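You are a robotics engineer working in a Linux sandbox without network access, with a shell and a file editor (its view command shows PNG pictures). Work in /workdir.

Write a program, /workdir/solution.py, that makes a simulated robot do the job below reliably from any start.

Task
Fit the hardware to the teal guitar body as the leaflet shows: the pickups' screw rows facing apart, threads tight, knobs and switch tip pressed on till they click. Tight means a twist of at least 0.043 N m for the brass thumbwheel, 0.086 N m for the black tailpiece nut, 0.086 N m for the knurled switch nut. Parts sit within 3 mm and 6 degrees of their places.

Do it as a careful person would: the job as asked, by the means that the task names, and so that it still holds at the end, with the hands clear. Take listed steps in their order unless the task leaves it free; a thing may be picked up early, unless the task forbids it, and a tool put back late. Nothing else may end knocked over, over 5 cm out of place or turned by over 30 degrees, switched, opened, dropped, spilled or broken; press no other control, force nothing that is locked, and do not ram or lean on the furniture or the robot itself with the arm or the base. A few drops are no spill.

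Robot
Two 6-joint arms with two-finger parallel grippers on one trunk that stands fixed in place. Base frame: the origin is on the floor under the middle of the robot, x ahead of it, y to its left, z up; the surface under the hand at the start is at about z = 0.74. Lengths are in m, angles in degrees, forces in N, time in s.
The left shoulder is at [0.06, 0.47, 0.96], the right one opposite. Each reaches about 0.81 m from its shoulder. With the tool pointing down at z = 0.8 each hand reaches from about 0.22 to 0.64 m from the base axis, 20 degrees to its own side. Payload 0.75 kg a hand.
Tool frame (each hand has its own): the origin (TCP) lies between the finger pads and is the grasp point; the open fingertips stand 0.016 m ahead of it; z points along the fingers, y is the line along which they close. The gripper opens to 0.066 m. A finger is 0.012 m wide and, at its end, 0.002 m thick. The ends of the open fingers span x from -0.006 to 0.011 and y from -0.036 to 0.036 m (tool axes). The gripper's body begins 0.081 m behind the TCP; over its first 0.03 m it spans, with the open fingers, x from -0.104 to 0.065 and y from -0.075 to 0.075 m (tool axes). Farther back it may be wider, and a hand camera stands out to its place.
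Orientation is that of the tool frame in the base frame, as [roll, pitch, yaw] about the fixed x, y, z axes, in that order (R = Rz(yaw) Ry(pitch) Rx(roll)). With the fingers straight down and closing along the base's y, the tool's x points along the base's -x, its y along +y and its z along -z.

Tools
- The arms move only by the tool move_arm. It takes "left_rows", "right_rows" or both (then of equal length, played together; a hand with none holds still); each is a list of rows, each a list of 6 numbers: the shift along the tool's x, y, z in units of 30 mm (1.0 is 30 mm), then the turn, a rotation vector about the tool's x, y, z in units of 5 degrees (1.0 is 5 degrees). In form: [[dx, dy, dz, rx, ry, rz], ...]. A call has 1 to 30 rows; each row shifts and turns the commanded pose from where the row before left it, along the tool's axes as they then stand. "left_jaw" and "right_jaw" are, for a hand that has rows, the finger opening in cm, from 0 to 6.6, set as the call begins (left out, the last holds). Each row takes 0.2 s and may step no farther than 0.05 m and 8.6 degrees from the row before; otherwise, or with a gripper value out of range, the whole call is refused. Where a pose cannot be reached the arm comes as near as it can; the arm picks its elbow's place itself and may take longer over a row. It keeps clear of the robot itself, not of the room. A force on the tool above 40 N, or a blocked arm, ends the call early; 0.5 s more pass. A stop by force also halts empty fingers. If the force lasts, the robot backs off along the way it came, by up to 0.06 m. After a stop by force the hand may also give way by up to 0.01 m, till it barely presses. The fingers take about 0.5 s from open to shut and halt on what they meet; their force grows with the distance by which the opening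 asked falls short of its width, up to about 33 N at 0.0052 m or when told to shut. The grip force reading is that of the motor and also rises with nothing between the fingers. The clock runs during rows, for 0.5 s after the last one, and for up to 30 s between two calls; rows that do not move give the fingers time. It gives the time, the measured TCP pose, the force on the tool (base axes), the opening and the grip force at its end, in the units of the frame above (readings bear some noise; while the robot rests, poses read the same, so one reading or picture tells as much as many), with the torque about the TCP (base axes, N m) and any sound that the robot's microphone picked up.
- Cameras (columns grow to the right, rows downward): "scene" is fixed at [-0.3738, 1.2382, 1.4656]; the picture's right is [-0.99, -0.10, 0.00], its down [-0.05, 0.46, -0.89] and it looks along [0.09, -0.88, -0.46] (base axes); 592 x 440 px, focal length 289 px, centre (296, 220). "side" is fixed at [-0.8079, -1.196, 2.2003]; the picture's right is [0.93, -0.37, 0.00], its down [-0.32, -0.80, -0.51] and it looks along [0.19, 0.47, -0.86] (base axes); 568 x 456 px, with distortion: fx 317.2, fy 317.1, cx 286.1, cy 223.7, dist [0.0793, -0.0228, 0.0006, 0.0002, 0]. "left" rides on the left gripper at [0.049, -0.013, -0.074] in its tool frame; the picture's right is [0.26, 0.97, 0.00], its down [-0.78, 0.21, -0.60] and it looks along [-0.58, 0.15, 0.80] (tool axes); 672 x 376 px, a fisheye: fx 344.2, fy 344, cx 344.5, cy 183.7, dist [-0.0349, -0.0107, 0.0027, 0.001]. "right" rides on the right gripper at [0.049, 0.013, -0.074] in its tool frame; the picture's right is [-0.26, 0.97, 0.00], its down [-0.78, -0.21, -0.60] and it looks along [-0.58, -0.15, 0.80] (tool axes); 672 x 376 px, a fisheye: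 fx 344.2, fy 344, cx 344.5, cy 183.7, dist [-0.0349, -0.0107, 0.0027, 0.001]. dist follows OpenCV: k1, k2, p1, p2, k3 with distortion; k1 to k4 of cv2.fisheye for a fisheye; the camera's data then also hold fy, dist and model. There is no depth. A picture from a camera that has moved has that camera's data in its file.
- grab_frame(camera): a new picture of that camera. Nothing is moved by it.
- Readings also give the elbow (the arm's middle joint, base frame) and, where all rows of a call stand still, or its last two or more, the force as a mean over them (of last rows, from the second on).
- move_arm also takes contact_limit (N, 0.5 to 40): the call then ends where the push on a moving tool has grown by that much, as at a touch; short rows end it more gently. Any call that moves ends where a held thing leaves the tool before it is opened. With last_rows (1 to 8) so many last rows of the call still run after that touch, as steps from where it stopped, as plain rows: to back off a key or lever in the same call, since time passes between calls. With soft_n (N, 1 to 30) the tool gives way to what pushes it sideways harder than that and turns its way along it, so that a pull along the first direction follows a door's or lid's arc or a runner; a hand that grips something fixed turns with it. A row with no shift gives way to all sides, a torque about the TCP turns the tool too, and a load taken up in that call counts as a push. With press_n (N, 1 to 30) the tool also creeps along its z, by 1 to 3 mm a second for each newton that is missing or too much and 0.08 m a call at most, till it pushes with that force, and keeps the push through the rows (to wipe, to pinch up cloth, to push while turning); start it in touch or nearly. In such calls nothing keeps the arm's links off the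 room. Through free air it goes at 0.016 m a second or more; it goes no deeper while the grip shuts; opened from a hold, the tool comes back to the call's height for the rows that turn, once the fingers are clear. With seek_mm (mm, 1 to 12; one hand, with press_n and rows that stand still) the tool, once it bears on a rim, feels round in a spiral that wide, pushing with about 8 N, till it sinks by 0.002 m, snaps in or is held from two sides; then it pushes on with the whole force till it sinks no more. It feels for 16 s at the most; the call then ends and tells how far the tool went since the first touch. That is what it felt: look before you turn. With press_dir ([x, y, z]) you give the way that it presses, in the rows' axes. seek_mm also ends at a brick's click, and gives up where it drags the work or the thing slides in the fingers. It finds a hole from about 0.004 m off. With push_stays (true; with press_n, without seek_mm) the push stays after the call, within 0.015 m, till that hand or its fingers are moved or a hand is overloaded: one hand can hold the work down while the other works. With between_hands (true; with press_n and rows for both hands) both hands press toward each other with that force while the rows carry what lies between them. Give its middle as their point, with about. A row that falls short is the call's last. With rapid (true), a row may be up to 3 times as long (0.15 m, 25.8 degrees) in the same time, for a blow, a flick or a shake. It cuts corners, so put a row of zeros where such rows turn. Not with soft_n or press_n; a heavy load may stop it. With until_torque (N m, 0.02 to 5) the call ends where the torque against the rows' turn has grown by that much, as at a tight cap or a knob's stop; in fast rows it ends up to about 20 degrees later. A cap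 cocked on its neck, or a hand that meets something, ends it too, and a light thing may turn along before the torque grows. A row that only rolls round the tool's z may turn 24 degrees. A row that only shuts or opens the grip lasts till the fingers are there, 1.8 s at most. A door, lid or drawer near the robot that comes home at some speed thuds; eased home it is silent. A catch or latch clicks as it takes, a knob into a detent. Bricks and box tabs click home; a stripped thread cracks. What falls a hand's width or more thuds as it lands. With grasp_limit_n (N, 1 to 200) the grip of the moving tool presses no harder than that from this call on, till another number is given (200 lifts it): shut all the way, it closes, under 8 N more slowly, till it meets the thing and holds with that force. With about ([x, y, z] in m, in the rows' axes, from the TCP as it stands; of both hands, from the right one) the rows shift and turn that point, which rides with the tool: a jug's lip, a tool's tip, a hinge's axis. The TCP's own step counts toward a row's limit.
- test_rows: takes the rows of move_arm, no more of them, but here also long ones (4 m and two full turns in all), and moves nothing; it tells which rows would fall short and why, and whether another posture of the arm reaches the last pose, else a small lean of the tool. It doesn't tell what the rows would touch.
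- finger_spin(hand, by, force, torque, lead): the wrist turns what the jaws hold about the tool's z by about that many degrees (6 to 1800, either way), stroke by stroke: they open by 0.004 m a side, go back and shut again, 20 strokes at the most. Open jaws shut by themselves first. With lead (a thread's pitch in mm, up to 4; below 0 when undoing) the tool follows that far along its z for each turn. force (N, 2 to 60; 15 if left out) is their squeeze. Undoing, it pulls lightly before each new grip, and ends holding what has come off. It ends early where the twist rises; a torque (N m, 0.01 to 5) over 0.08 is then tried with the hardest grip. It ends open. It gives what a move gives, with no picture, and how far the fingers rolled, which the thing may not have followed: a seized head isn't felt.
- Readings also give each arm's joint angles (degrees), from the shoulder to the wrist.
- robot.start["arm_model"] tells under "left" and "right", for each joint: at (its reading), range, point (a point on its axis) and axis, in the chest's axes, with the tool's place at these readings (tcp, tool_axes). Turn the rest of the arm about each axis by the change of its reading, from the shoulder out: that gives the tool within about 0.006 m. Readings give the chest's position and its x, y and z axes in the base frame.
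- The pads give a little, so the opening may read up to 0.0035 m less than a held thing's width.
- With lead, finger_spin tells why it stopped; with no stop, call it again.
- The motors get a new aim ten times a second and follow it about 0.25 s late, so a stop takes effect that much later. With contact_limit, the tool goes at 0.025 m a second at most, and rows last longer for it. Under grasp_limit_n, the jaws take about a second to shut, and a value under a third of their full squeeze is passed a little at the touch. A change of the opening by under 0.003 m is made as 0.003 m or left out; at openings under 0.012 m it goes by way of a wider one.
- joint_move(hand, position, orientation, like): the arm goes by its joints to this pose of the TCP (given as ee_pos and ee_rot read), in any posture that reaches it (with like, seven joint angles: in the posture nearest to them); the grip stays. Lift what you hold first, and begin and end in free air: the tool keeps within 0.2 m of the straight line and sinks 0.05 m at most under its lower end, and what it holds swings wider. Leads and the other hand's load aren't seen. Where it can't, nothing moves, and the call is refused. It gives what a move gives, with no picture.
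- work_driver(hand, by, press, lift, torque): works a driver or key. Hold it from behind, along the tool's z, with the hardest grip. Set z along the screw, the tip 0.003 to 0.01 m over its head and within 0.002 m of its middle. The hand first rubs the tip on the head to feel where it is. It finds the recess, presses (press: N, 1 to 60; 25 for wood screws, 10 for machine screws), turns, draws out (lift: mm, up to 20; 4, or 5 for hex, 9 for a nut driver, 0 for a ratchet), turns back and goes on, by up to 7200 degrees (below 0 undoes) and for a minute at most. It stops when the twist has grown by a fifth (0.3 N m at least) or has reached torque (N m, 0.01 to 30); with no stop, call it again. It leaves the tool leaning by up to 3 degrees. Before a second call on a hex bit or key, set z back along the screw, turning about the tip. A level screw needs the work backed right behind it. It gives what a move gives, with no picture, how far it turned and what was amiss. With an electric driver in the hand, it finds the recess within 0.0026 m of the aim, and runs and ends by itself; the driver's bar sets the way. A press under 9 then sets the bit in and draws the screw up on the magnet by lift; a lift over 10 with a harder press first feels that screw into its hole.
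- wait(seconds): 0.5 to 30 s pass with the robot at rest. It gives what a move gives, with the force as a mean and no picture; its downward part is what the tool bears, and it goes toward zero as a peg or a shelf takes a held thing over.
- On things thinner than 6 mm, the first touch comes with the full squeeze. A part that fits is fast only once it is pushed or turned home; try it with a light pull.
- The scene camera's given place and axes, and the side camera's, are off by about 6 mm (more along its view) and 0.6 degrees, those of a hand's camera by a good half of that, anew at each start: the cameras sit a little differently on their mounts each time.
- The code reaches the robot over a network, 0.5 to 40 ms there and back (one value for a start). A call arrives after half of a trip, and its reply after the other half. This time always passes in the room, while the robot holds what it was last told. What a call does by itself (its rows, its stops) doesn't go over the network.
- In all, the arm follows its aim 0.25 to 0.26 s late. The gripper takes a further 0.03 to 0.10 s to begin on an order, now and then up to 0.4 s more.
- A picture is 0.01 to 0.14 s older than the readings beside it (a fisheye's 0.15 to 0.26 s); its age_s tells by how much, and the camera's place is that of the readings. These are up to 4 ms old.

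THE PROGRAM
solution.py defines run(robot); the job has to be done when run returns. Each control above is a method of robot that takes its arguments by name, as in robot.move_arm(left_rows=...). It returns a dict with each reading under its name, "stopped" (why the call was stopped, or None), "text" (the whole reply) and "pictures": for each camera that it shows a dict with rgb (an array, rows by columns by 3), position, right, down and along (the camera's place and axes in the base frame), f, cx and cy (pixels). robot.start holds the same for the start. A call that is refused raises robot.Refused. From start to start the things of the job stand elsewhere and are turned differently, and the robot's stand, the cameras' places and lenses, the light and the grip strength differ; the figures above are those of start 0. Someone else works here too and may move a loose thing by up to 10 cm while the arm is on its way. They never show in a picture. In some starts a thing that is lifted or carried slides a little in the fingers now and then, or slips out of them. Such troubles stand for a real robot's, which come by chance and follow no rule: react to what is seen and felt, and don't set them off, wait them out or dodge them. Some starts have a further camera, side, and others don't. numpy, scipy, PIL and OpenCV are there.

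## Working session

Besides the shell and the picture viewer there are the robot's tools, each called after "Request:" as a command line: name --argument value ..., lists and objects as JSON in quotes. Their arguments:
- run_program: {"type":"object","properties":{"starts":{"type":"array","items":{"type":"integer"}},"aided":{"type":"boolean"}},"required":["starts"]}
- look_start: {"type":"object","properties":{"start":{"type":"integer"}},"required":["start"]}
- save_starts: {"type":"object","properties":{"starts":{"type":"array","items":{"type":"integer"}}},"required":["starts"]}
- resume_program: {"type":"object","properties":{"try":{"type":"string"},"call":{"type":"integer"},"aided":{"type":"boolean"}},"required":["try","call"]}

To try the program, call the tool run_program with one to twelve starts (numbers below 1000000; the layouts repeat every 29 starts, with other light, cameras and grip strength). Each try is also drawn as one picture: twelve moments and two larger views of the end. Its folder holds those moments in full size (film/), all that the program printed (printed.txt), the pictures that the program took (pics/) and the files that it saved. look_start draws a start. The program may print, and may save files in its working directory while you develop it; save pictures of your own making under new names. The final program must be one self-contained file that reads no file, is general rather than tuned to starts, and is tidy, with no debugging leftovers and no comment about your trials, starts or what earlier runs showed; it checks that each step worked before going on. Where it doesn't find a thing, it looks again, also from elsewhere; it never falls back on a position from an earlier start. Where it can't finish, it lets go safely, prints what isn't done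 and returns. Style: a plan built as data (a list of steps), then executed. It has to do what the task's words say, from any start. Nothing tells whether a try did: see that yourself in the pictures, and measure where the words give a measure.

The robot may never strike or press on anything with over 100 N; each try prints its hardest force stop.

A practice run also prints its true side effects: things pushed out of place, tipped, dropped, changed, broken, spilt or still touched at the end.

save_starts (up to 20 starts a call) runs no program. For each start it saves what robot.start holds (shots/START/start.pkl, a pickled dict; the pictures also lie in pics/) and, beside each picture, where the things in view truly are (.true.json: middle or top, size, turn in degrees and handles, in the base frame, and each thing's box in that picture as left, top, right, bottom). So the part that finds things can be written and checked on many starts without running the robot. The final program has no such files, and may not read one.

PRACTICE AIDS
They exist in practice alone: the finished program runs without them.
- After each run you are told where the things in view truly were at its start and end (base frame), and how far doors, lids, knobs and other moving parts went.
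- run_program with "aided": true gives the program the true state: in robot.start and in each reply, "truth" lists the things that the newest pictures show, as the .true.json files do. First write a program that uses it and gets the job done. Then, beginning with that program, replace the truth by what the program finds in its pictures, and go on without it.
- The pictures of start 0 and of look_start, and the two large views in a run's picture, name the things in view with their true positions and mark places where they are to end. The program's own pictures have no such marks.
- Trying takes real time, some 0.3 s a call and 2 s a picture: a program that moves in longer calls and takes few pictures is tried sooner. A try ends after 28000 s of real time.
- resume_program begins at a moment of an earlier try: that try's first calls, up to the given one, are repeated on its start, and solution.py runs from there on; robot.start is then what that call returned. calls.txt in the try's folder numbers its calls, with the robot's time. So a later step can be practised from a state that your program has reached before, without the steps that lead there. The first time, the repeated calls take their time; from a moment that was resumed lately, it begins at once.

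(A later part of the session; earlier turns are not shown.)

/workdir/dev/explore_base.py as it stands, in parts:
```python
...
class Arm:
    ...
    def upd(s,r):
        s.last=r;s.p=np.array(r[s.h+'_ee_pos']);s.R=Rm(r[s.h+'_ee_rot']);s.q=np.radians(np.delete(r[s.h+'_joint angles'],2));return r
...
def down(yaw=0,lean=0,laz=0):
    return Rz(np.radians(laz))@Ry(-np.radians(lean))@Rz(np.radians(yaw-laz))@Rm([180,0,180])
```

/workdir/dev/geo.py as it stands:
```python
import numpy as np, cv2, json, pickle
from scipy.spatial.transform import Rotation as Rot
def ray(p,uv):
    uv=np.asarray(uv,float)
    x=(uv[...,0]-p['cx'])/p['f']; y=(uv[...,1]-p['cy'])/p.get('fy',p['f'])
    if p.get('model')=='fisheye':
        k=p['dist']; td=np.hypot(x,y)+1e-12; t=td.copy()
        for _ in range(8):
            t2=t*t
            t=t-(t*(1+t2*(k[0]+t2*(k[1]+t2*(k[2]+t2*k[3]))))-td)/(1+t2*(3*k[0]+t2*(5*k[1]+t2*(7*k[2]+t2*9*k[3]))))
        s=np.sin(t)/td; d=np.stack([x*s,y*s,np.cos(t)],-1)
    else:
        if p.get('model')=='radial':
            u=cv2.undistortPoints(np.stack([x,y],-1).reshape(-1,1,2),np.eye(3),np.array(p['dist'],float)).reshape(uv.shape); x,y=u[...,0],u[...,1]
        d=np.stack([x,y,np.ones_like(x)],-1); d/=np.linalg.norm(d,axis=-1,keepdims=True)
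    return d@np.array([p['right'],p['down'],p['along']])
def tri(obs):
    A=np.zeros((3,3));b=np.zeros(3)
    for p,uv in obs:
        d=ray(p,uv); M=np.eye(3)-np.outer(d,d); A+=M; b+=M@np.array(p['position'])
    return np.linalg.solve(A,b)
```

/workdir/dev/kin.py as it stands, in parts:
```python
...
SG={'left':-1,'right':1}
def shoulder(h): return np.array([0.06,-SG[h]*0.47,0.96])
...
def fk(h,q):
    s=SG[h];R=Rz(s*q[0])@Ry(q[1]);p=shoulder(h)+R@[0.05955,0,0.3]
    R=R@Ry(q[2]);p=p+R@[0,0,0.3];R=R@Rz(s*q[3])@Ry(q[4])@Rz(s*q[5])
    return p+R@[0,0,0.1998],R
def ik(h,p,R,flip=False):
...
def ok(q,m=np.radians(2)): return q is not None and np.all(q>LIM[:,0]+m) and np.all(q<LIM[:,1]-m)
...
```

```bash
cd /workdir; ls runs/005_start0; cat runs/005_start0/printed.txt | head -60; cat > dev/leafrect.py <<'EOF'
import sys,glob;sys.path.insert(0,'dev')
from geo import *
def proj(p,X):
    c=(np.asarray(X)-p['position'])@np.array([p['right'],p['down'],p['along']]).T
    r=np.hypot(c[...,0],c[...,1])+1e-12;t=np.arctan2(r,c[...,2]);k=p['dist'];t2=t*t
    td=t*(1+t2*(k[0]+t2*(k[1]+t2*(k[2]+t2*k[3]))))
    return np.stack([p['cx']+p['f']*td*c[...,0]/r,p['cy']+p['fy']*td*c[...,1]/r],-1)
ims=[]
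for i in range(15):
    try:d=pickle.load(open(f'runs/005_start0/leaf{i}.pkl','rb'))
    except: continue
    p=d['pic']
    n=np.array([-0.877,0,0.48]);up=np.array([0.48,0,0.877]);P0=np.array([0.67,0,0.75])
    a=ray(p,[336,150]);c=p['position']+a*((P0-p['position'])@n)/(a@n)
    u,v=np.meshgrid(np.linspace(-.08,.08,640),np.linspace(-.07,.07,560))
    X=c+u[...,None]*[0,-1,0]-v[...,None]*up
    m=proj(p,X).astype(np.float32)
    im=cv2.remap(p['rgb'],m[...,0],m[...,1],cv2.INTER_CUBIC);ims.append(im)
while len(ims)%4:ims.append(ims[0]*0)
for k in range(len(ims)//4):
    cv2.imwrite(f'pics/leaf{k}.png',np.vstack([np.hstack(ims[4*k:4*k+2]),np.hstack(ims[4*k+2:4*k+4])])[...,::-1])
EOF
python3 dev/leafrect.py; ls pics
```

```text
calls.txt
film
film.png
leaf0.pkl
leaf1.pkl
leaf11.pkl
leaf12.pkl
leaf13.pkl
leaf14.pkl
leaf3.pkl
leaf4.pkl
leaf5.pkl
leaf6.pkl
leaf7.pkl
leaf8.pkl
leaf9.pkl
pics
printed.txt
solution.py
jm left t 1.3 [0.45 0.2  0.98] err [ -0.9  -2.1 -18.6] [1.4 2.1 0.2] None [ 40.2  16.1  89.5 -14.2  62.3  45.4] [12.7, -11.5, 1.4] 0.066 0.1
jm left t 3.2 [0.7338 0.1876 0.9931] err [ -2.7   0.3 -14.4] [ 1.   1.6 -0.1] None [20.3 55.7 28.6 12.6 48.1 46.9] [-26.7, 10.0, -3.2] 0.066 0.1
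jm left t 5.7 [0.7309 0.1087 0.9879] err [  0.3   1.2 -44.2] [ 1.8  3.  -0.1] None [27.5 56.7 42.9 10.8 14.5 86.2] [29.8, -11.9, -2.8] 0.066 0.1
jm left t 8.3 [0.6946 0.1829 0.9215] err [ -3.   -0.6 -12.7] [0.1 1.1 0.2] None [25.9 56.7 33.3 -6.1 56.4 27.8] [-24.8, 11.3, -2.8] 0.066 0.1
jm left t 10.6 [0.6928 0.1076 0.9181] err [ -2.7   3.2 -41.4] [2.  2.9 0.1] None [29.  57.3 44.1  4.7 31.5 57.1] [28.3, -15.7, -3.2] 0.066 0.1
jm left t 12.8 [0.6914 0.0287 0.9156] err [ -2.    3.1 -16.3] [1.3 1.7 0.1] None [35.4 65.9 28.7 -4.5 27.4 86.6] [-23.2, 17.1, 1.9] 0.066 0.0
jm left t 15.3 [0.6396 0.1829 0.857 ] err [ -4.9   1.5 -33.3] [1.  2.5 0. ] None [27.  53.3 53.  -2.5 50.8 28.9] [22.5, -11.6, -5.3] 0.066 0.1
jm left t 17.6 [0.641  0.1129 0.857 ] err [ -2.3   3.4 -12.4] [0.9 1.2 0.4] None [31.4 64.8 26.5  0.  64.6 22.5] [-25.3, 14.7, -0.4] 0.066 0.0
jm left t 19.7 [0.6062 0.039  0.8605] err [ -4.7   5.2 -38.7] [ 2.1  3.  -0. ] None [ 40.4  61.9  38.9 -10.1  48.9  34.5] [26.3, -21.5, -3.9] 0.066 0.0
jm left t 22.6 [0.4  0.3  0.98] err [  2.6  -1.7 -12.5] [ 0.7  1.  -0.2] None [26.7  7.6 98.3 -0.1 75.3 26.5] [13.3, -6.6, -0.5] 0.066 0.1
jm right t 23.8 [ 0.45 -0.2   0.98] err [-6.  -1.6 -7.4] [-0.7  1.3  0.1] None [ 40.2  13.7  90.9 -14.   62.   45.1] [-11.3, -8.2, -2.4] 0.066 0.1
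jm right t 25.5 [ 0.7324 -0.1487  0.9906] err [ -3.2   0.1 -14.4] [-1.2  1.7  0.3] None [23.4 52.6 40.  16.7 30.6 61.7] [-24.6, -10.1, -1.0] 0.066 0.2
jm right t 27.6 [ 0.6939 -0.1456  0.9202] err [ -0.9  -2.  -10.7] [ 0.2  1.1 -0.3] None [26.7 55.2 39.1  1.3 44.7 41.7] [-16.5, -8.7, 0.0] 0.066 0.0
jm right t 29.7 [ 0.6928 -0.0676  0.9181] err [ -2.4  -3.1 -15. ] [-1.2  1.5  0.2] None [32.3 64.  26.8  0.3 40.3 62.9] [-23.0, -16.0, 0.6] 0.066 0.1
jm right t 31.8 [ 0.6396 -0.1429  0.857 ] err [ -5.8  -0.9 -35.1] [-0.9  2.4 -0.4] None [30.6 59.1 42.  -4.  56.2 33.2] [24.4, 14.5, -5.1] 0.066 0.0
jm right t 33.9 [ 0.6042 -0.0629  0.8605] err [ -5.5  -5.  -37.3] [-2.1  2.8 -0.2] None [ 40.7  57.9  46.8 -18.4  47.6  49.4] [22.4, 19.6, -4.8] 0.066 0.0
jm right t 36.7 [ 0.4  -0.3   0.98] err [  2.    1.7 -12.7] [-1.   1.4 -0.1] None [26.8  7.9 98.  -0.2 75.8 26.8] [12.0, 7.4, 0.1] 0.066 0.2
--- base test
zero left t 37.5 [0.4  0.3  0.98] err [  0.    0.1 -11.5] [ 0.6  1.5 -0.1] None [26.5  7.2 98.6  0.1 75.8 26.3] [5.5, -2.0, -1.8] 0.066 0.0
zero left t 38.2 [0.4  0.3  0.98] err [  0.    0.1 -11.4] [ 0.6  1.5 -0.1] None [26.5  7.2 98.6  0.1 75.8 26.3] [4.3, -1.9, -1.6] 0.066 0.0
zero left t 38.9 [0.4  0.3  0.98] err [  0.    0.2 -11.4] [ 0.6  1.4 -0.1] None [26.5  7.2 98.6  0.1 75.8 26.3] [5.0, -3.3, -1.4] 0.066 0.1
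zero left t 39.6 [0.4  0.3  0.98] err [  0.    0.2 -11.3] [ 0.6  1.4 -0.1] None [26.5  7.2 98.6  0.1 75.8 26.3] [5.4, -3.6, -2.1] 0.066 0.0
go left t 40.4 [0.4   0.3   0.978] err [ 0.2  0.1 -9.3] [ 0.6  1.4 -0.1] None [26.5  7.2 98.6  0.1 75.7 26.3] [9.5, -5.3, 1.2] 0.066 0.1
go left t 41.1 [0.4   0.3   0.976] err [-0.2  0.3 -9. ] [ 0.5  1.3 -0.1] None [26.5  7.2 98.9  0.1 75.3 26.3] [9.6, -4.6, 3.2] 0.066 0.1
go left t 41.9 [0.4   0.3   0.974] err [-0.1  0.3 -7.2] [ 0.5  1.2 -0.1] None [26.5  7.2 99.   0.1 75.2 26.3] [6.5, -2.0, 1.7] 0.066 0.1
go left t 42.6 [0.4   0.3   0.972] err [-0.2 -0.1 -6.5] [ 0.5  1.1 -0.1] None [26.5  7.2 99.3  0.1 74.8 26.3] [9.6, -3.5, 4.1] 0.066 0.1
go left t 43.3 [0.4  0.3  0.97] err [-0.6  0.3 -6.4] [ 0.5  1.1 -0.1] None [26.5  7.2 99.7  0.1 74.4 26.3] [8.0, -4.4, 3.9] 0.066 0.1
go left t 44.0 [0.4   0.3   0.968] err [ 0.1  0.  -5.2] [ 0.3  0.9 -0.1] None [26.5  7.2 99.8  0.1 74.  26.3] [6.6, -4.0, 4.7] 0.066 0.0
go left t 44.8 [0.4  0.3  0.97] err [ 0.1  0.2 -7.3] [ 0.4  0.9 -0.1] None [26.5  7.2 99.8  0.1 74.  26.3] [5.7, -2.3, 1.5] 0.066 0.0
go left t 45.5 [0.4   0.3   0.972] err [-0.7  0.5 -9.5] [ 0.5  1.  -0.1] None [26.5  7.2 99.9  0.  74.2 26.3] [0.9, 0.6, -2.7] 0.066 0.1
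go left t 46.2 [0.4   0.3   0.974] err [ -2.1   0.9 -11.1] [ 0.6  1.4 -0.1] None [26.5  7.2 99.8  0.  74.6 26.3] [-2.5, 2.6, -5.6] 0.066 0.0
go left t 47.0 [0.4   0.3   0.976] err [ -2.7   1.2 -12.5] [ 0.8  1.6 -0.2] None [26.5  7.2 99.7  0.  75.  26.3] [-4.9, 3.7, -5.7] 0.066 0.1
go left t 47.7 [0.4   0.3   0.978] err [ -2.4   1.3 -12.9] [ 0.8  1.6 -0.2] None [26.5  7.1 99.5  0.  75.3 26.3] [-4.4, 2.2, -6.9] 0.066 0.1
go left t 48.4 [0.4  0.3  0.98] err [ -2.1   1.1 -13. ] [ 0.8  1.7 -0.2] None [26.5  7.1 99.1  0.  75.7 26.3] [-4.2, 2.0, -7.4] 0.066 0.0
go left t 49.2 [0.4   0.301 0.98 ] err [ -2.    0.  -12.7] [ 0.8  1.6 -0.2] None [26.5  7.1 99.   0.  75.7 26.3] [-4.1, 1.0, -5.7] 0.066 0.1
go left t 49.9 [0.4   0.302 0.98 ] err [ -1.9  -1.  -12.5] [ 0.8  1.6 -0.2] None [26.5  7.1 99.   0.  75.7 26.3] [2.2, -1.0, -5.1] 0.066 0.0
go left t 50.6 [0.4   0.303 0.98 ] err [ -1.2  -0.9 -12.2] [ 0.8  1.6 -0.1] None [26.3  7.1 99.   0.  75.7 26.2] [3.3, -3.1, -3.6] 0.066 0.0
go left t 51.4 [0.4   0.304 0.98 ] err [ -0.7  -0.8 -12.4] [ 0.8  1.6 -0. ] None [26.2  7.1 99.   0.  75.7 26.1] [5.3, -3.0, -0.5] 0.066 0.0
go left t 52.1 [0.4   0.305 0.98 ] err [ -0.6  -1.3 -12.4] [ 0.8  1.6 -0. ] None [26.1  7.1 99.   0.  75.7 26. ] [8.2, -3.6, -0.1] 0.066 0.0
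go left t 52.8 [0.4   0.306 0.98 ] err [  0.1  -0.9 -12.4] [ 0.8  1.6 -0. ] None [25.8  7.  99.   0.  75.7 25.7] [11.2, -5.6, 0.5] 0.066 0.0
go left t 53.6 [0.4   0.305 0.98 ] err [  0.    0.2 -12.4] [ 0.8  1.6 -0. ] None [25.8  7.  99.1  0.  75.7 25.7] [8.9, -3.3, -0.2] 0.066 0.1
go left t 54.3 [0.4   0.304 0.98 ] err [ -0.1   1.2 -12.4] [ 0.8  1.6 -0. ] None [25.8  7.  99.1  0.  75.7 25.7] [7.8, -2.8, -1.1] 0.066 0.1
go left t 55.0 [0.4   0.303 0.98 ] err [ -0.5   1.5 -12.2] [ 0.8  1.6 -0.1] None [26.   7.  99.1  0.  75.7 25.8] [3.5, -1.1, -3.0] 0.066 0.0
go left t 55.8 [0.4   0.302 0.98 ] err [ -1.2   1.3 -12. ] [ 0.8  1.6 -0.1] None [26.2  7.  99.1  0.  75.7 26. ] [0.5, 0.6, -4.6] 0.066 0.1
go left t 56.5 [0.4   0.301 0.98 ] err [ -1.4   1.2 -11.9] [ 0.8  1.5 -0.1] None [26.3  7.  99.   0.  75.7 26.2] [-0.6, 0.8, -4.5] 0.066 0.0
go left t 57.2 [0.4  0.3  0.98] err [ -1.3   2.1 -11.7] [ 0.7  1.5 -0.1] None [26.4  7.  99.   0.  75.7 26.2] [-0.6, 1.5, -4.7] 0.066 0.1
go left t 58.0 [0.401 0.3   0.98 ] err [ -2.2   1.5 -11.5] [ 0.7  1.5 -0.1] None [26.4  7.  98.9  0.  75.8 26.2] [-5.0, 3.2, -6.5] 0.066 0.1
go left t 58.7 [0.402 0.3   0.98 ] err [ -2.9   1.4 -11.1] [ 0.7  1.4 -0.1] None [26.4  7.  98.9  0.  75.8 26.2] [-7.3, 3.4, -5.4] 0.066 0.1
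go left t 59.4 [0.403 0.3   0.98 ] err [-3.   1.  -9.5] [ 0.6  1.2 -0.1] None [26.4  7.  98.6  0.  75.9 26.2] [-8.9, 4.3, -6.3] 0.066 0.1
go left t 60.2 [0.404 0.3   0.98 ] err [-3.4  0.9 -8.7] [ 0.5  1.1 -0.1] None [26.4  7.  98.5  0.  75.9 26.2] [-9.4, 3.5, -6.0] 0.066 0.1
go left t 60.9 [0.405 0.3   0.98 ] err [-3.6  1.  -8. ] [ 0.5  1.  -0.1] None [26.4  7.  98.3  0.  75.9 26.2] [-10.0, 5.3, -5.5] 0.066 0.1
go left t 61.6 [0.406 0.3   0.98 ] err [-3.6  0.9 -6.7] [ 0.4  0.8 -0.1] None [26.3  7.  98.1  0.  76.  26.1] [-11.1, 5.4, -4.5] 0.066 0.2
go left t 62.4 [0.405 0.3   0.98 ] err [-2.4  0.9 -6.5] [ 0.4  0.8 -0.1] None [26.3  7.  98.   0.  76.  26.1] [-9.5, 4.4, -4.1] 0.066 0.0
go left t 63.1 [0.404 0.3   0.98 ] err [-1.3  0.8 -6.4] [ 0.4  0.8 -0.1] None [26.3  7.  98.   0.  76.  26.1] [-5.7, 2.8, -3.5] 0.066 0.1
go left t 63.8 [0.403 0.3   0.98 ] err [-0.2  0.8 -6.3] [ 0.4  0.8 -0.1] None [26.3  7.  98.   0.  76.  26.1] [-1.5, 1.8, -1.5] 0.066 0.0
go left t 64.5 [0.402 0.3   0.98 ] err [ 0.7  0.8 -6.3] [ 0.4  0.8 -0.1] None [26.3  7.  98.   0.  76.  26.1] [1.5, -0.5, 0.9] 0.066 0.1
go left t 65.3 [0.401 0.3   0.98 ] err [ 1.4  0.4 -6.3] [ 0.4  0.8 -0.1] None [26.3  7.  98.   0.  76.  26.2] [6.6, -2.2, 1.3] 0.066 0.1
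go left t 66.0 [0.4  0.3  0.98] err [ 1.3 -0.2 -7.2] [ 0.5  0.9 -0.2] None [26.5  7.  98.1  0.  76.  26.3] [8.4, -3.6, 2.9] 0.066 0.0
go left t 67.0 [0.4  0.3  0.95] err [-0.2  0.8  0.3] [ 0.1  0.2 -0.2] None [ 26.5   7.3 102.1   0.   70.9  26.3] [1.6, -0.1, 6.0] 0.066 0.1
go left t 67.9 [0.4  0.3  0.92] err [0.1 0.5 1.1] [ 0.1  0.2 -0.1] None [ 26.5   9.5 105.1   0.   65.6  26.3] [3.2, 0.1, 6.1] 0.066 0.1
a.png
b.png
leaf0.png
leaf1.png
leaf2.png
leaf3.png
```

View /workdir/pics/leaf0.png

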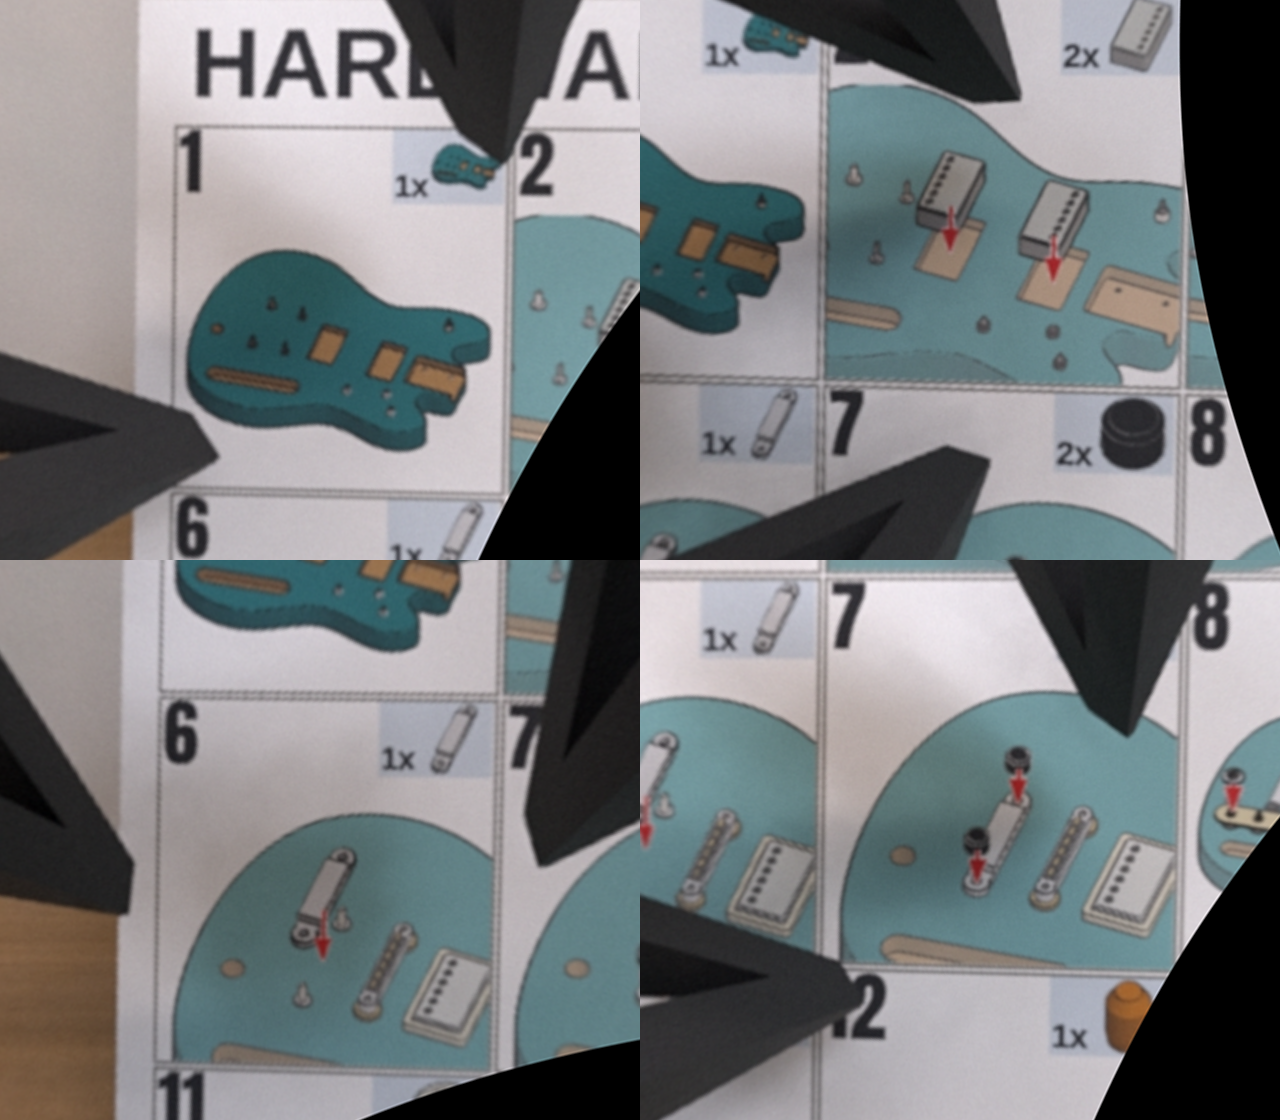

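View /workdir/pics/leaf1.png

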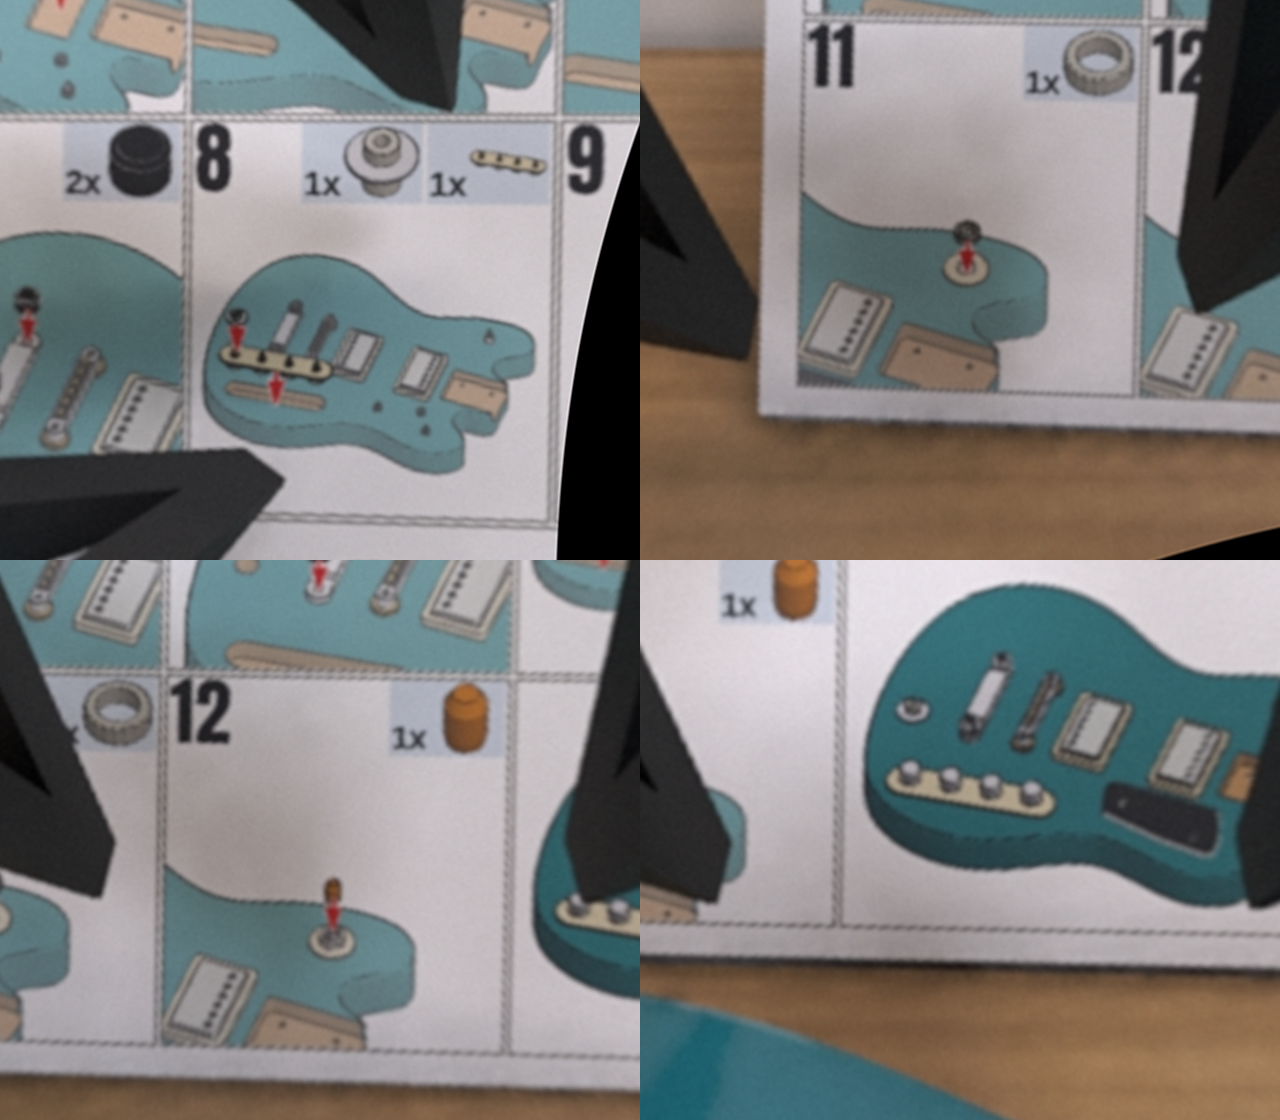

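View /workdir/pics/leaf2.png

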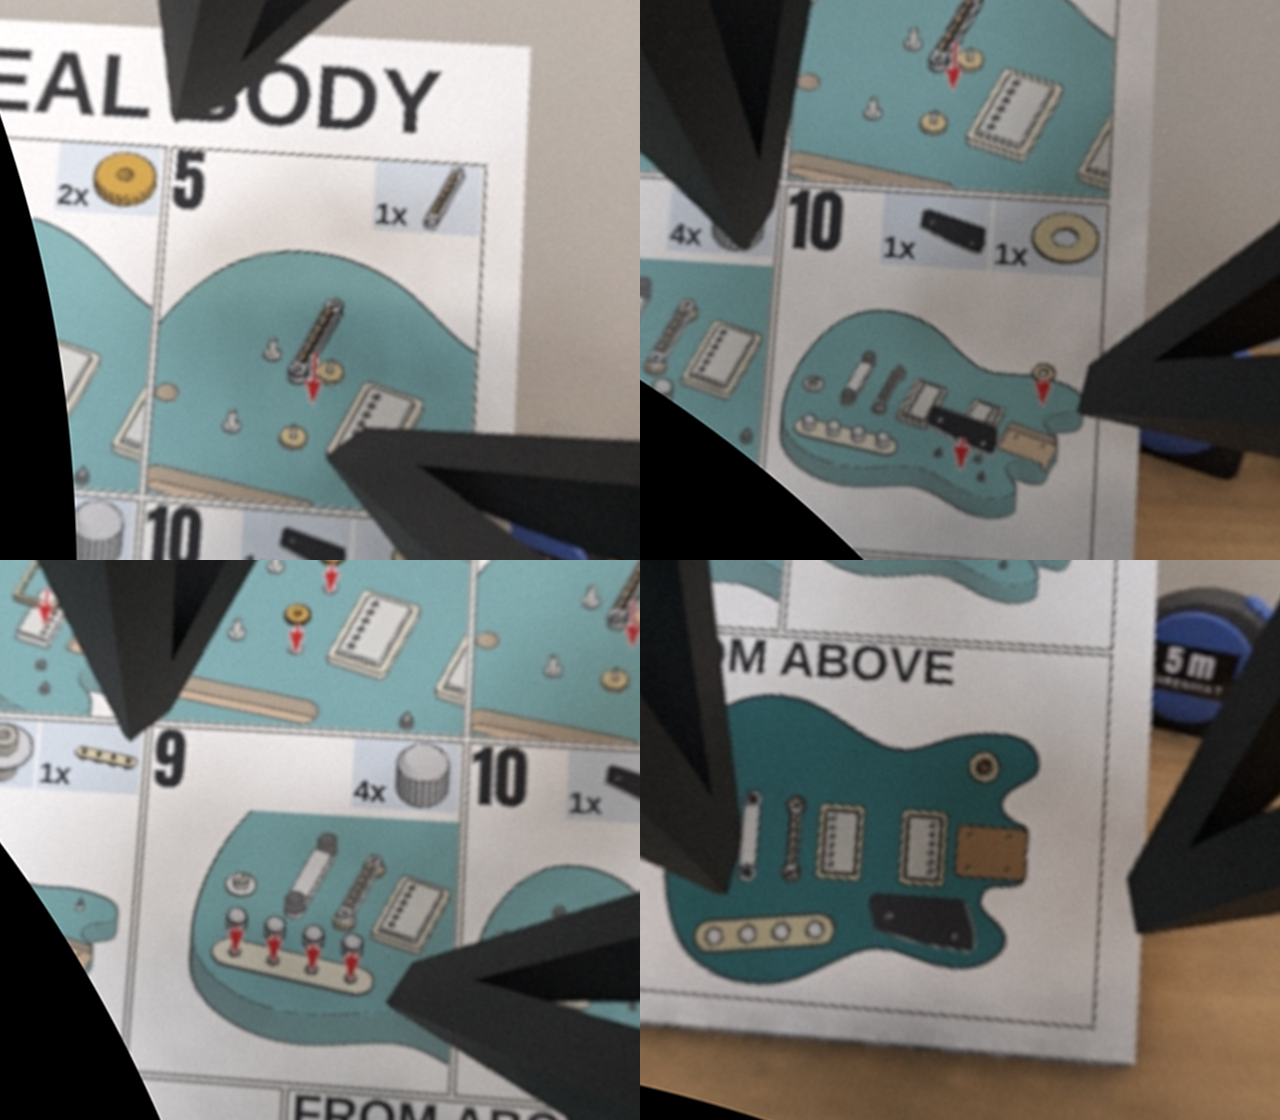

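```bash
cd /workdir; cat dev/kin.py dev/explore_base.py > solution.py; cat >> solution.py <<'EOF'
def qrows(a,qs):
    rows=[]
    for q in qs:
        p,R=fk(a.h,q)
        rows.append([float(x) for x in np.r_[a.cR.T@(p-a.cp)/0.03,np.degrees(Rot.from_matrix(a.cR.T@R).as_rotvec())/5]])
        a.cp,a.cR=p,R
    return rows
def run(robot):
    rng=np.random.default_rng(int(robot.start['left_ee_pos'][1]*1e4)%1000)
    A={h:Arm(robot,h) for h in SG};log=[]
    for h,a in A.items():
        a.qc=ik(h,a.p,a.R)
    def step(goals,n=None,extra=0):
        if n is None:
            n=1
            for h,q in goals.items():
                p,R=fk(h,q);a=A[h]
                n=max(n,int(np.linalg.norm(p-a.cp)/0.025)+1,int(np.abs(q-a.qc).sum()/0.12)+1)
        kw={}
        rows={h:qrows(A[h],[A[h].qc+(q-A[h].qc)*(i+1)/n for i in range(n)])+[[0.]*6]*extra for h,q in goals.items()}
        for i in range(0,n+extra,30):
            r=robot.move_arm(**{h+'_rows':v[i:i+30] for h,v in rows.items()})
        for h,q in goals.items():
            a=A[h];a.upd(r);log.append(dict(h=h,n=n,extra=extra,qc=q.copy(),qc0=a.qc.copy(),q=a.q,p=a.p,R=a.R,F=r[h+'_contact_force'],M=r[h+'_moment'],t=r['t'],stopped=r['stopped']));a.qc=q.copy()
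        if r['stopped']:print(r['stopped'])
    def rnd(h):
        while True:
            az=rng.uniform(-0.1,0.8)*SG[h];r=rng.uniform(0.28,0.68);p=shoulder(h)+[r*np.cos(az),r*np.sin(az),rng.uniform(-0.06,-0.01)]
            if abs(p[1])<0.17 or (p[0]>0.58 and abs(p[1])<0.4):continue
            q=ik(h,p,down(np.degrees(az)+rng.uniform(-90,90),rng.uniform(-10,35),np.degrees(az)+rng.uniform(-25,25)))
            if ok(q) and q[2]>0.5 and q[4]>0.35:return q
    step({h:ik(h,np.array([0.35,-SG[h]*0.25,0.96]),down()) for h in SG})
    for i in range(14):
        step({h:rnd(h) for h in SG})
        step({h:A[h].qc for h in SG},extra=2)
        sg={h:rng.choice([-1,1],6) for h in SG}
        for k in range(3):
            for d in ([1.5,0.5,0.3,0.15,0.15],[-1,-1,-.3,-.3,-.3,-.15,-.15],[])[k]:
                step({h:A[h].qc+sg[h]*np.radians(d) for h in SG})
    pickle.dump(log,open('log.pkl','wb'))
EOF
```

```text
(no output)
```

Request:
run_program --starts '[0,1,2,3]'

```text
start 0: the program ran to its end; ended at 231 s after 202 calls; force stops 0; side effects: none; picture: runs/006_start0/film.png
truly, at the start (base frame, m): teal guitar body middle [0.447, 0.027, 0.776], turned -90.0 degrees; covered pickup middle [0.292, 0.309, 0.752], turned 105.0 degrees; cream pickup ring middle [0.463, 0.3, 0.744], turned -97.0 degrees; covered pickup middle [0.344, 0.398, 0.752], turned 30.0 degrees; cream pickup ring middle [0.47, 0.389, 0.744], turned -80.0 degrees; six-saddle bridge middle [0.551, 0.368, 0.747], turned -11.0 degrees; chrome tailpiece middle [0.614, 0.359, 0.747], turned 169.0 degrees; cream control panel middle [0.326, -0.385, 0.756], turned 45.0 degrees; output jack middle [0.644, -0.309, 0.753], turned -110.0 degrees; round switch plate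 middle [0.46, -0.433, 0.741], turned -93.0 degrees; black pickguard middle [0.573, -0.277, 0.749], turned -90.0 degrees; black tailpiece nut middle [0.424, -0.337, 0.747], turned -110.0 degrees; brass thumbwheel middle [0.509, -0.347, 0.744], turned -87.0 degrees; black tailpiece nut middle [0.687, -0.363, 0.747], turned 33.0 degrees; chrome dome knob middle [0.41, -0.264, 0.75], turned 108.0 degrees; chrome dome knob middle [0.624, -0.443, 0.75], turned -29.0 degrees
truly, at the end (base frame, m): teal guitar body middle [0.447, 0.027, 0.776], turned -90.0 degrees; covered pickup middle [0.292, 0.309, 0.752], turned 105.0 degrees; cream pickup ring middle [0.463, 0.3, 0.744], turned -97.0 degrees; covered pickup middle [0.344, 0.398, 0.752], turned 30.0 degrees; cream pickup ring middle [0.47, 0.389, 0.744], turned -80.0 degrees; six-saddle bridge middle [0.551, 0.368, 0.747], turned -11.0 degrees; chrome tailpiece middle [0.614, 0.359, 0.747], turned 169.0 degrees; cream control panel middle [0.326, -0.385, 0.756], turned 45.0 degrees; output jack middle [0.644, -0.309, 0.753], turned -110.0 degrees; round switch plate middle [0.46, -0.433, 0.741], turned -93.0 degrees; black pickguard middle [0.573, -0.277, 0.749], turned -90.0 degrees; brass thumbwheel middle [0.569, -0.448, 0.744], turned -114.0 degrees; black tailpiece nut middle [0.424, -0.337, 0.747], turned -110.0 degrees; brass thumbwheel middle [0.509, -0.347, 0.744], turned -87.0 degrees; black tailpiece nut middle [0.687, -0.363, 0.747], turned 33.0 degrees; chrome dome knob middle [0.41, -0.264, 0.75], turned 108.0 degrees

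start 1: the program ran to its end; ended at 243 s after 202 calls; force stops 0; side effects: none; picture: runs/006_start1/film.png
truly, at the start (base frame, m): teal guitar body middle [0.447, 0.077, 0.776], turned -90.0 degrees; covered pickup middle [0.328, 0.371, 0.752], turned -146.0 degrees; cream pickup ring middle [0.427, 0.423, 0.744], turned -71.0 degrees; covered pickup middle [0.311, 0.46, 0.752], turned -67.0 degrees; cream pickup ring middle [0.71, 0.438, 0.744], turned -98.0 degrees; six-saddle bridge middle [0.689, 0.377, 0.747], turned 83.0 degrees; chrome tailpiece middle [0.557, 0.379, 0.747], turned -172.0 degrees; cream control panel middle [0.288, -0.253, 0.756], turned 80.0 degrees; output jack middle [0.551, -0.41, 0.753], turned 26.0 degrees; round switch plate middle [0.447, -0.276, 0.741], turned -104.0 degrees; black pickguard middle [0.573, -0.226, 0.749], turned -90.0 degrees; brass thumbwheel middle [0.499, -0.226, 0.744], turned -1.0 degrees; black tailpiece nut middle [0.462, -0.17, 0.747], turned 110.0 degrees; brass thumbwheel middle [0.358, -0.378, 0.744], turned 130.0 degrees; black tailpiece nut middle [0.352, -0.229, 0.747], turned 99.0 degrees; chrome dome knob middle [0.373, -0.299, 0.75], turned 68.0 degrees
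truly, at the end (base frame, m): teal guitar body middle [0.447, 0.077, 0.776], turned -90.0 degrees; covered pickup middle [0.328, 0.371, 0.752], turned -146.0 degrees; cream pickup ring middle [0.427, 0.423, 0.744], turned -71.0 degrees; covered pickup middle [0.311, 0.46, 0.752], turned -67.0 degrees; cream pickup ring middle [0.71, 0.438, 0.744], turned -98.0 degrees; six-saddle bridge middle [0.689, 0.377, 0.747], turned 83.0 degrees; chrome tailpiece middle [0.557, 0.379, 0.747], turned -172.0 degrees; cream control panel middle [0.288, -0.253, 0.756], turned 80.0 degrees; output jack middle [0.551, -0.41, 0.753], turned 26.0 degrees; round switch plate middle [0.447, -0.276, 0.741], turned -104.0 degrees; black pickguard middle [0.573, -0.226, 0.749], turned -90.0 degrees; brass thumbwheel middle [0.499, -0.226, 0.744], turned -1.0 degrees; black tailpiece nut middle [0.462, -0.17, 0.747], turned 110.0 degrees; brass thumbwheel middle [0.358, -0.378, 0.744], turned 130.0 degrees; black tailpiece nut middle [0.352, -0.229, 0.747], turned 99.0 degrees; chrome dome knob middle [0.373, -0.299, 0.75], turned 68.0 degrees

start 2: the program ran to its end; ended at 244 s after 204 calls; force stops 0; side effects: none; picture: runs/006_start2/film.png
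truly, at the start (base frame, m): teal guitar body middle [0.447, -0.023, 0.776], turned -90.0 degrees; covered pickup middle [0.657, 0.276, 0.752], turned 117.0 degrees; cream pickup ring middle [0.439, 0.255, 0.744], turned 99.0 degrees; covered pickup middle [0.314, 0.349, 0.752], turned 121.0 degrees; cream pickup ring middle [0.447, 0.353, 0.744], turned -83.0 degrees; six-saddle bridge middle [0.321, 0.258, 0.747], turned 134.0 degrees; chrome tailpiece middle [0.555, 0.336, 0.747], turned 20.0 degrees; cream control panel middle [0.297, -0.361, 0.756], turned -92.0 degrees; output jack middle [0.315, -0.529, 0.753], turned -80.0 degrees; round switch plate middle [0.47, -0.479, 0.741], turned -94.0 degrees; black pickguard middle [0.573, -0.327, 0.749], turned -90.0 degrees; brass thumbwheel middle [0.688, -0.323, 0.744], turned -32.0 degrees; black tailpiece nut middle [0.634, -0.286, 0.747], turned 96.0 degrees; brass thumbwheel middle [0.502, -0.526, 0.744], turned 8.0 degrees; black tailpiece nut middle [0.635, -0.353, 0.747], turned -107.0 degrees; chrome dome knob middle [0.703, -0.45, 0.75], turned -42.0 degrees
truly, at the end (base frame, m): teal guitar body middle [0.447, -0.023, 0.776], turned -90.0 degrees; covered pickup middle [0.657, 0.276, 0.752], turned 117.0 degrees; cream pickup ring middle [0.439, 0.255, 0.744], turned 99.0 degrees; covered pickup middle [0.314, 0.349, 0.752], turned 121.0 degrees; cream pickup ring middle [0.447, 0.353, 0.744], turned -83.0 degrees; six-saddle bridge middle [0.321, 0.258, 0.747], turned 134.0 degrees; chrome tailpiece middle [0.555, 0.336, 0.747], turned 20.0 degrees; cream control panel middle [0.297, -0.361, 0.756], turned -92.0 degrees; output jack middle [0.315, -0.529, 0.753], turned -80.0 degrees;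 round switch plate middle [0.47, -0.479, 0.741], turned -94.0 degrees; black pickguard middle [0.573, -0.327, 0.749], turned -90.0 degrees; brass thumbwheel middle [0.688, -0.323, 0.744], turned -32.0 degrees; black tailpiece nut middle [0.634, -0.286, 0.747], turned 96.0 degrees; brass thumbwheel middle [0.502, -0.526, 0.744], turned 8.0 degrees; black tailpiece nut middle [0.635, -0.353, 0.747], turned -107.0 degrees; chrome dome knob middle [0.703, -0.45, 0.75], turned -42.0 degrees

start 3: the program ran to its end; ended at 225 s after 200 calls; force stops 0; side effects: none; picture: runs/006_start3/film.png
truly, at the start (base frame, m): teal guitar body middle [0.447, 0.027, 0.776], turned -90.0 degrees; covered pickup middle [0.386, 0.292, 0.752], turned 0.0 degrees; cream pickup ring middle [0.701, 0.335, 0.744], turned -156.0 degrees; covered pickup middle [0.321, 0.406, 0.752], turned 45.0 degrees; cream pickup ring middle [0.446, 0.409, 0.744], turned -107.0 degrees; six-saddle bridge middle [0.585, 0.395, 0.747], turned 35.0 degrees; chrome tailpiece middle [0.491, 0.304, 0.747], turned 174.0 degrees; cream control panel middle [0.295, -0.289, 0.756], turned -99.0 degrees; output jack middle [0.469, -0.342, 0.753], turned -80.0 degrees; round switch plate middle [0.527, -0.369, 0.741], turned -82.0 degrees; black pickguard middle [0.597, -0.283, 0.749], turned -93.0 degrees; brass thumbwheel middle [0.319, -0.466, 0.744], turned -82.0 degrees; black tailpiece nut middle [0.364, -0.225, 0.747], turned -160.0 degrees; brass thumbwheel middle [0.682, -0.246, 0.744], turned 68.0 degrees; black tailpiece nut middle [0.309, -0.399, 0.747], turned -165.0 degrees; chrome dome knob middle [0.729, -0.319, 0.75], turned -93.0 degrees
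truly, at the end (base frame, m): teal guitar body middle [0.447, 0.027, 0.776], turned -90.0 degrees; covered pickup middle [0.386, 0.292, 0.752], turned 0.0 degrees; cream pickup ring middle [0.701, 0.335, 0.744], turned -156.0 degrees; covered pickup middle [0.321, 0.406, 0.752], turned 45.0 degrees; cream pickup ring middle [0.446, 0.409, 0.744], turned -107.0 degrees; six-saddle bridge middle [0.585, 0.395, 0.747], turned 35.0 degrees; chrome tailpiece middle [0.491, 0.304, 0.747], turned 174.0 degrees; cream control panel middle [0.295, -0.289, 0.756], turned -99.0 degrees; output jack middle [0.469, -0.342, 0.753], turned -80.0 degrees; round switch plate middle [0.527, -0.369, 0.741], turned -82.0 degrees; black pickguard middle [0.597, -0.283, 0.749], turned -93.0 degrees; brass thumbwheel middle [0.319, -0.466, 0.744], turned -82.0 degrees; black tailpiece nut middle [0.364, -0.225, 0.747], turned -160.0 degrees; brass thumbwheel middle [0.682, -0.246, 0.744], turned 68.0 degrees; black tailpiece nut middle [0.309, -0.399, 0.747], turned -165.0 degrees; chrome dome knob middle [0.729, -0.319, 0.75], turned -93.0 degrees
```

```bash
cd /workdir; ls -la --time-style=full-iso runs/*/log.pkl runs/*/calls.txt
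```

```text
-rw-r--r-- 1 agent agent    610 1970-01-01 00:00:00.000000000 +0000 runs/004_start0/calls.txt
-rw-r--r-- 1 agent agent   1718 1970-01-01 00:00:00.000000000 +0000 runs/005_start0/calls.txt
-rw-r--r-- 1 agent agent   4048 1970-01-01 00:00:00.000000000 +0000 runs/006_start0/calls.txt
-rw-r--r-- 1 agent agent 196400 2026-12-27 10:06:08.536937830 +0000 runs/006_start0/log.pkl
-rw-r--r-- 1 agent agent   4054 1970-01-01 00:00:00.000000000 +0000 runs/006_start1/calls.txt
-rw-r--r-- 1 agent agent 196400 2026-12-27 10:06:14.696937554 +0000 runs/006_start1/log.pkl
-rw-r--r-- 1 agent agent   4094 1970-01-01 00:00:00.000000000 +0000 runs/006_start2/calls.txt
-rw-r--r-- 1 agent agent 196400 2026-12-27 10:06:20.372937299 +0000 runs/006_start2/log.pkl
-rw-r--r-- 1 agent agent   4009 1970-01-01 00:00:00.000000000 +0000 runs/006_start3/calls.txt
-rw-r--r-- 1 agent agent 196400 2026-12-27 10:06:01.984938124 +0000 runs/006_start3/log.pkl
```

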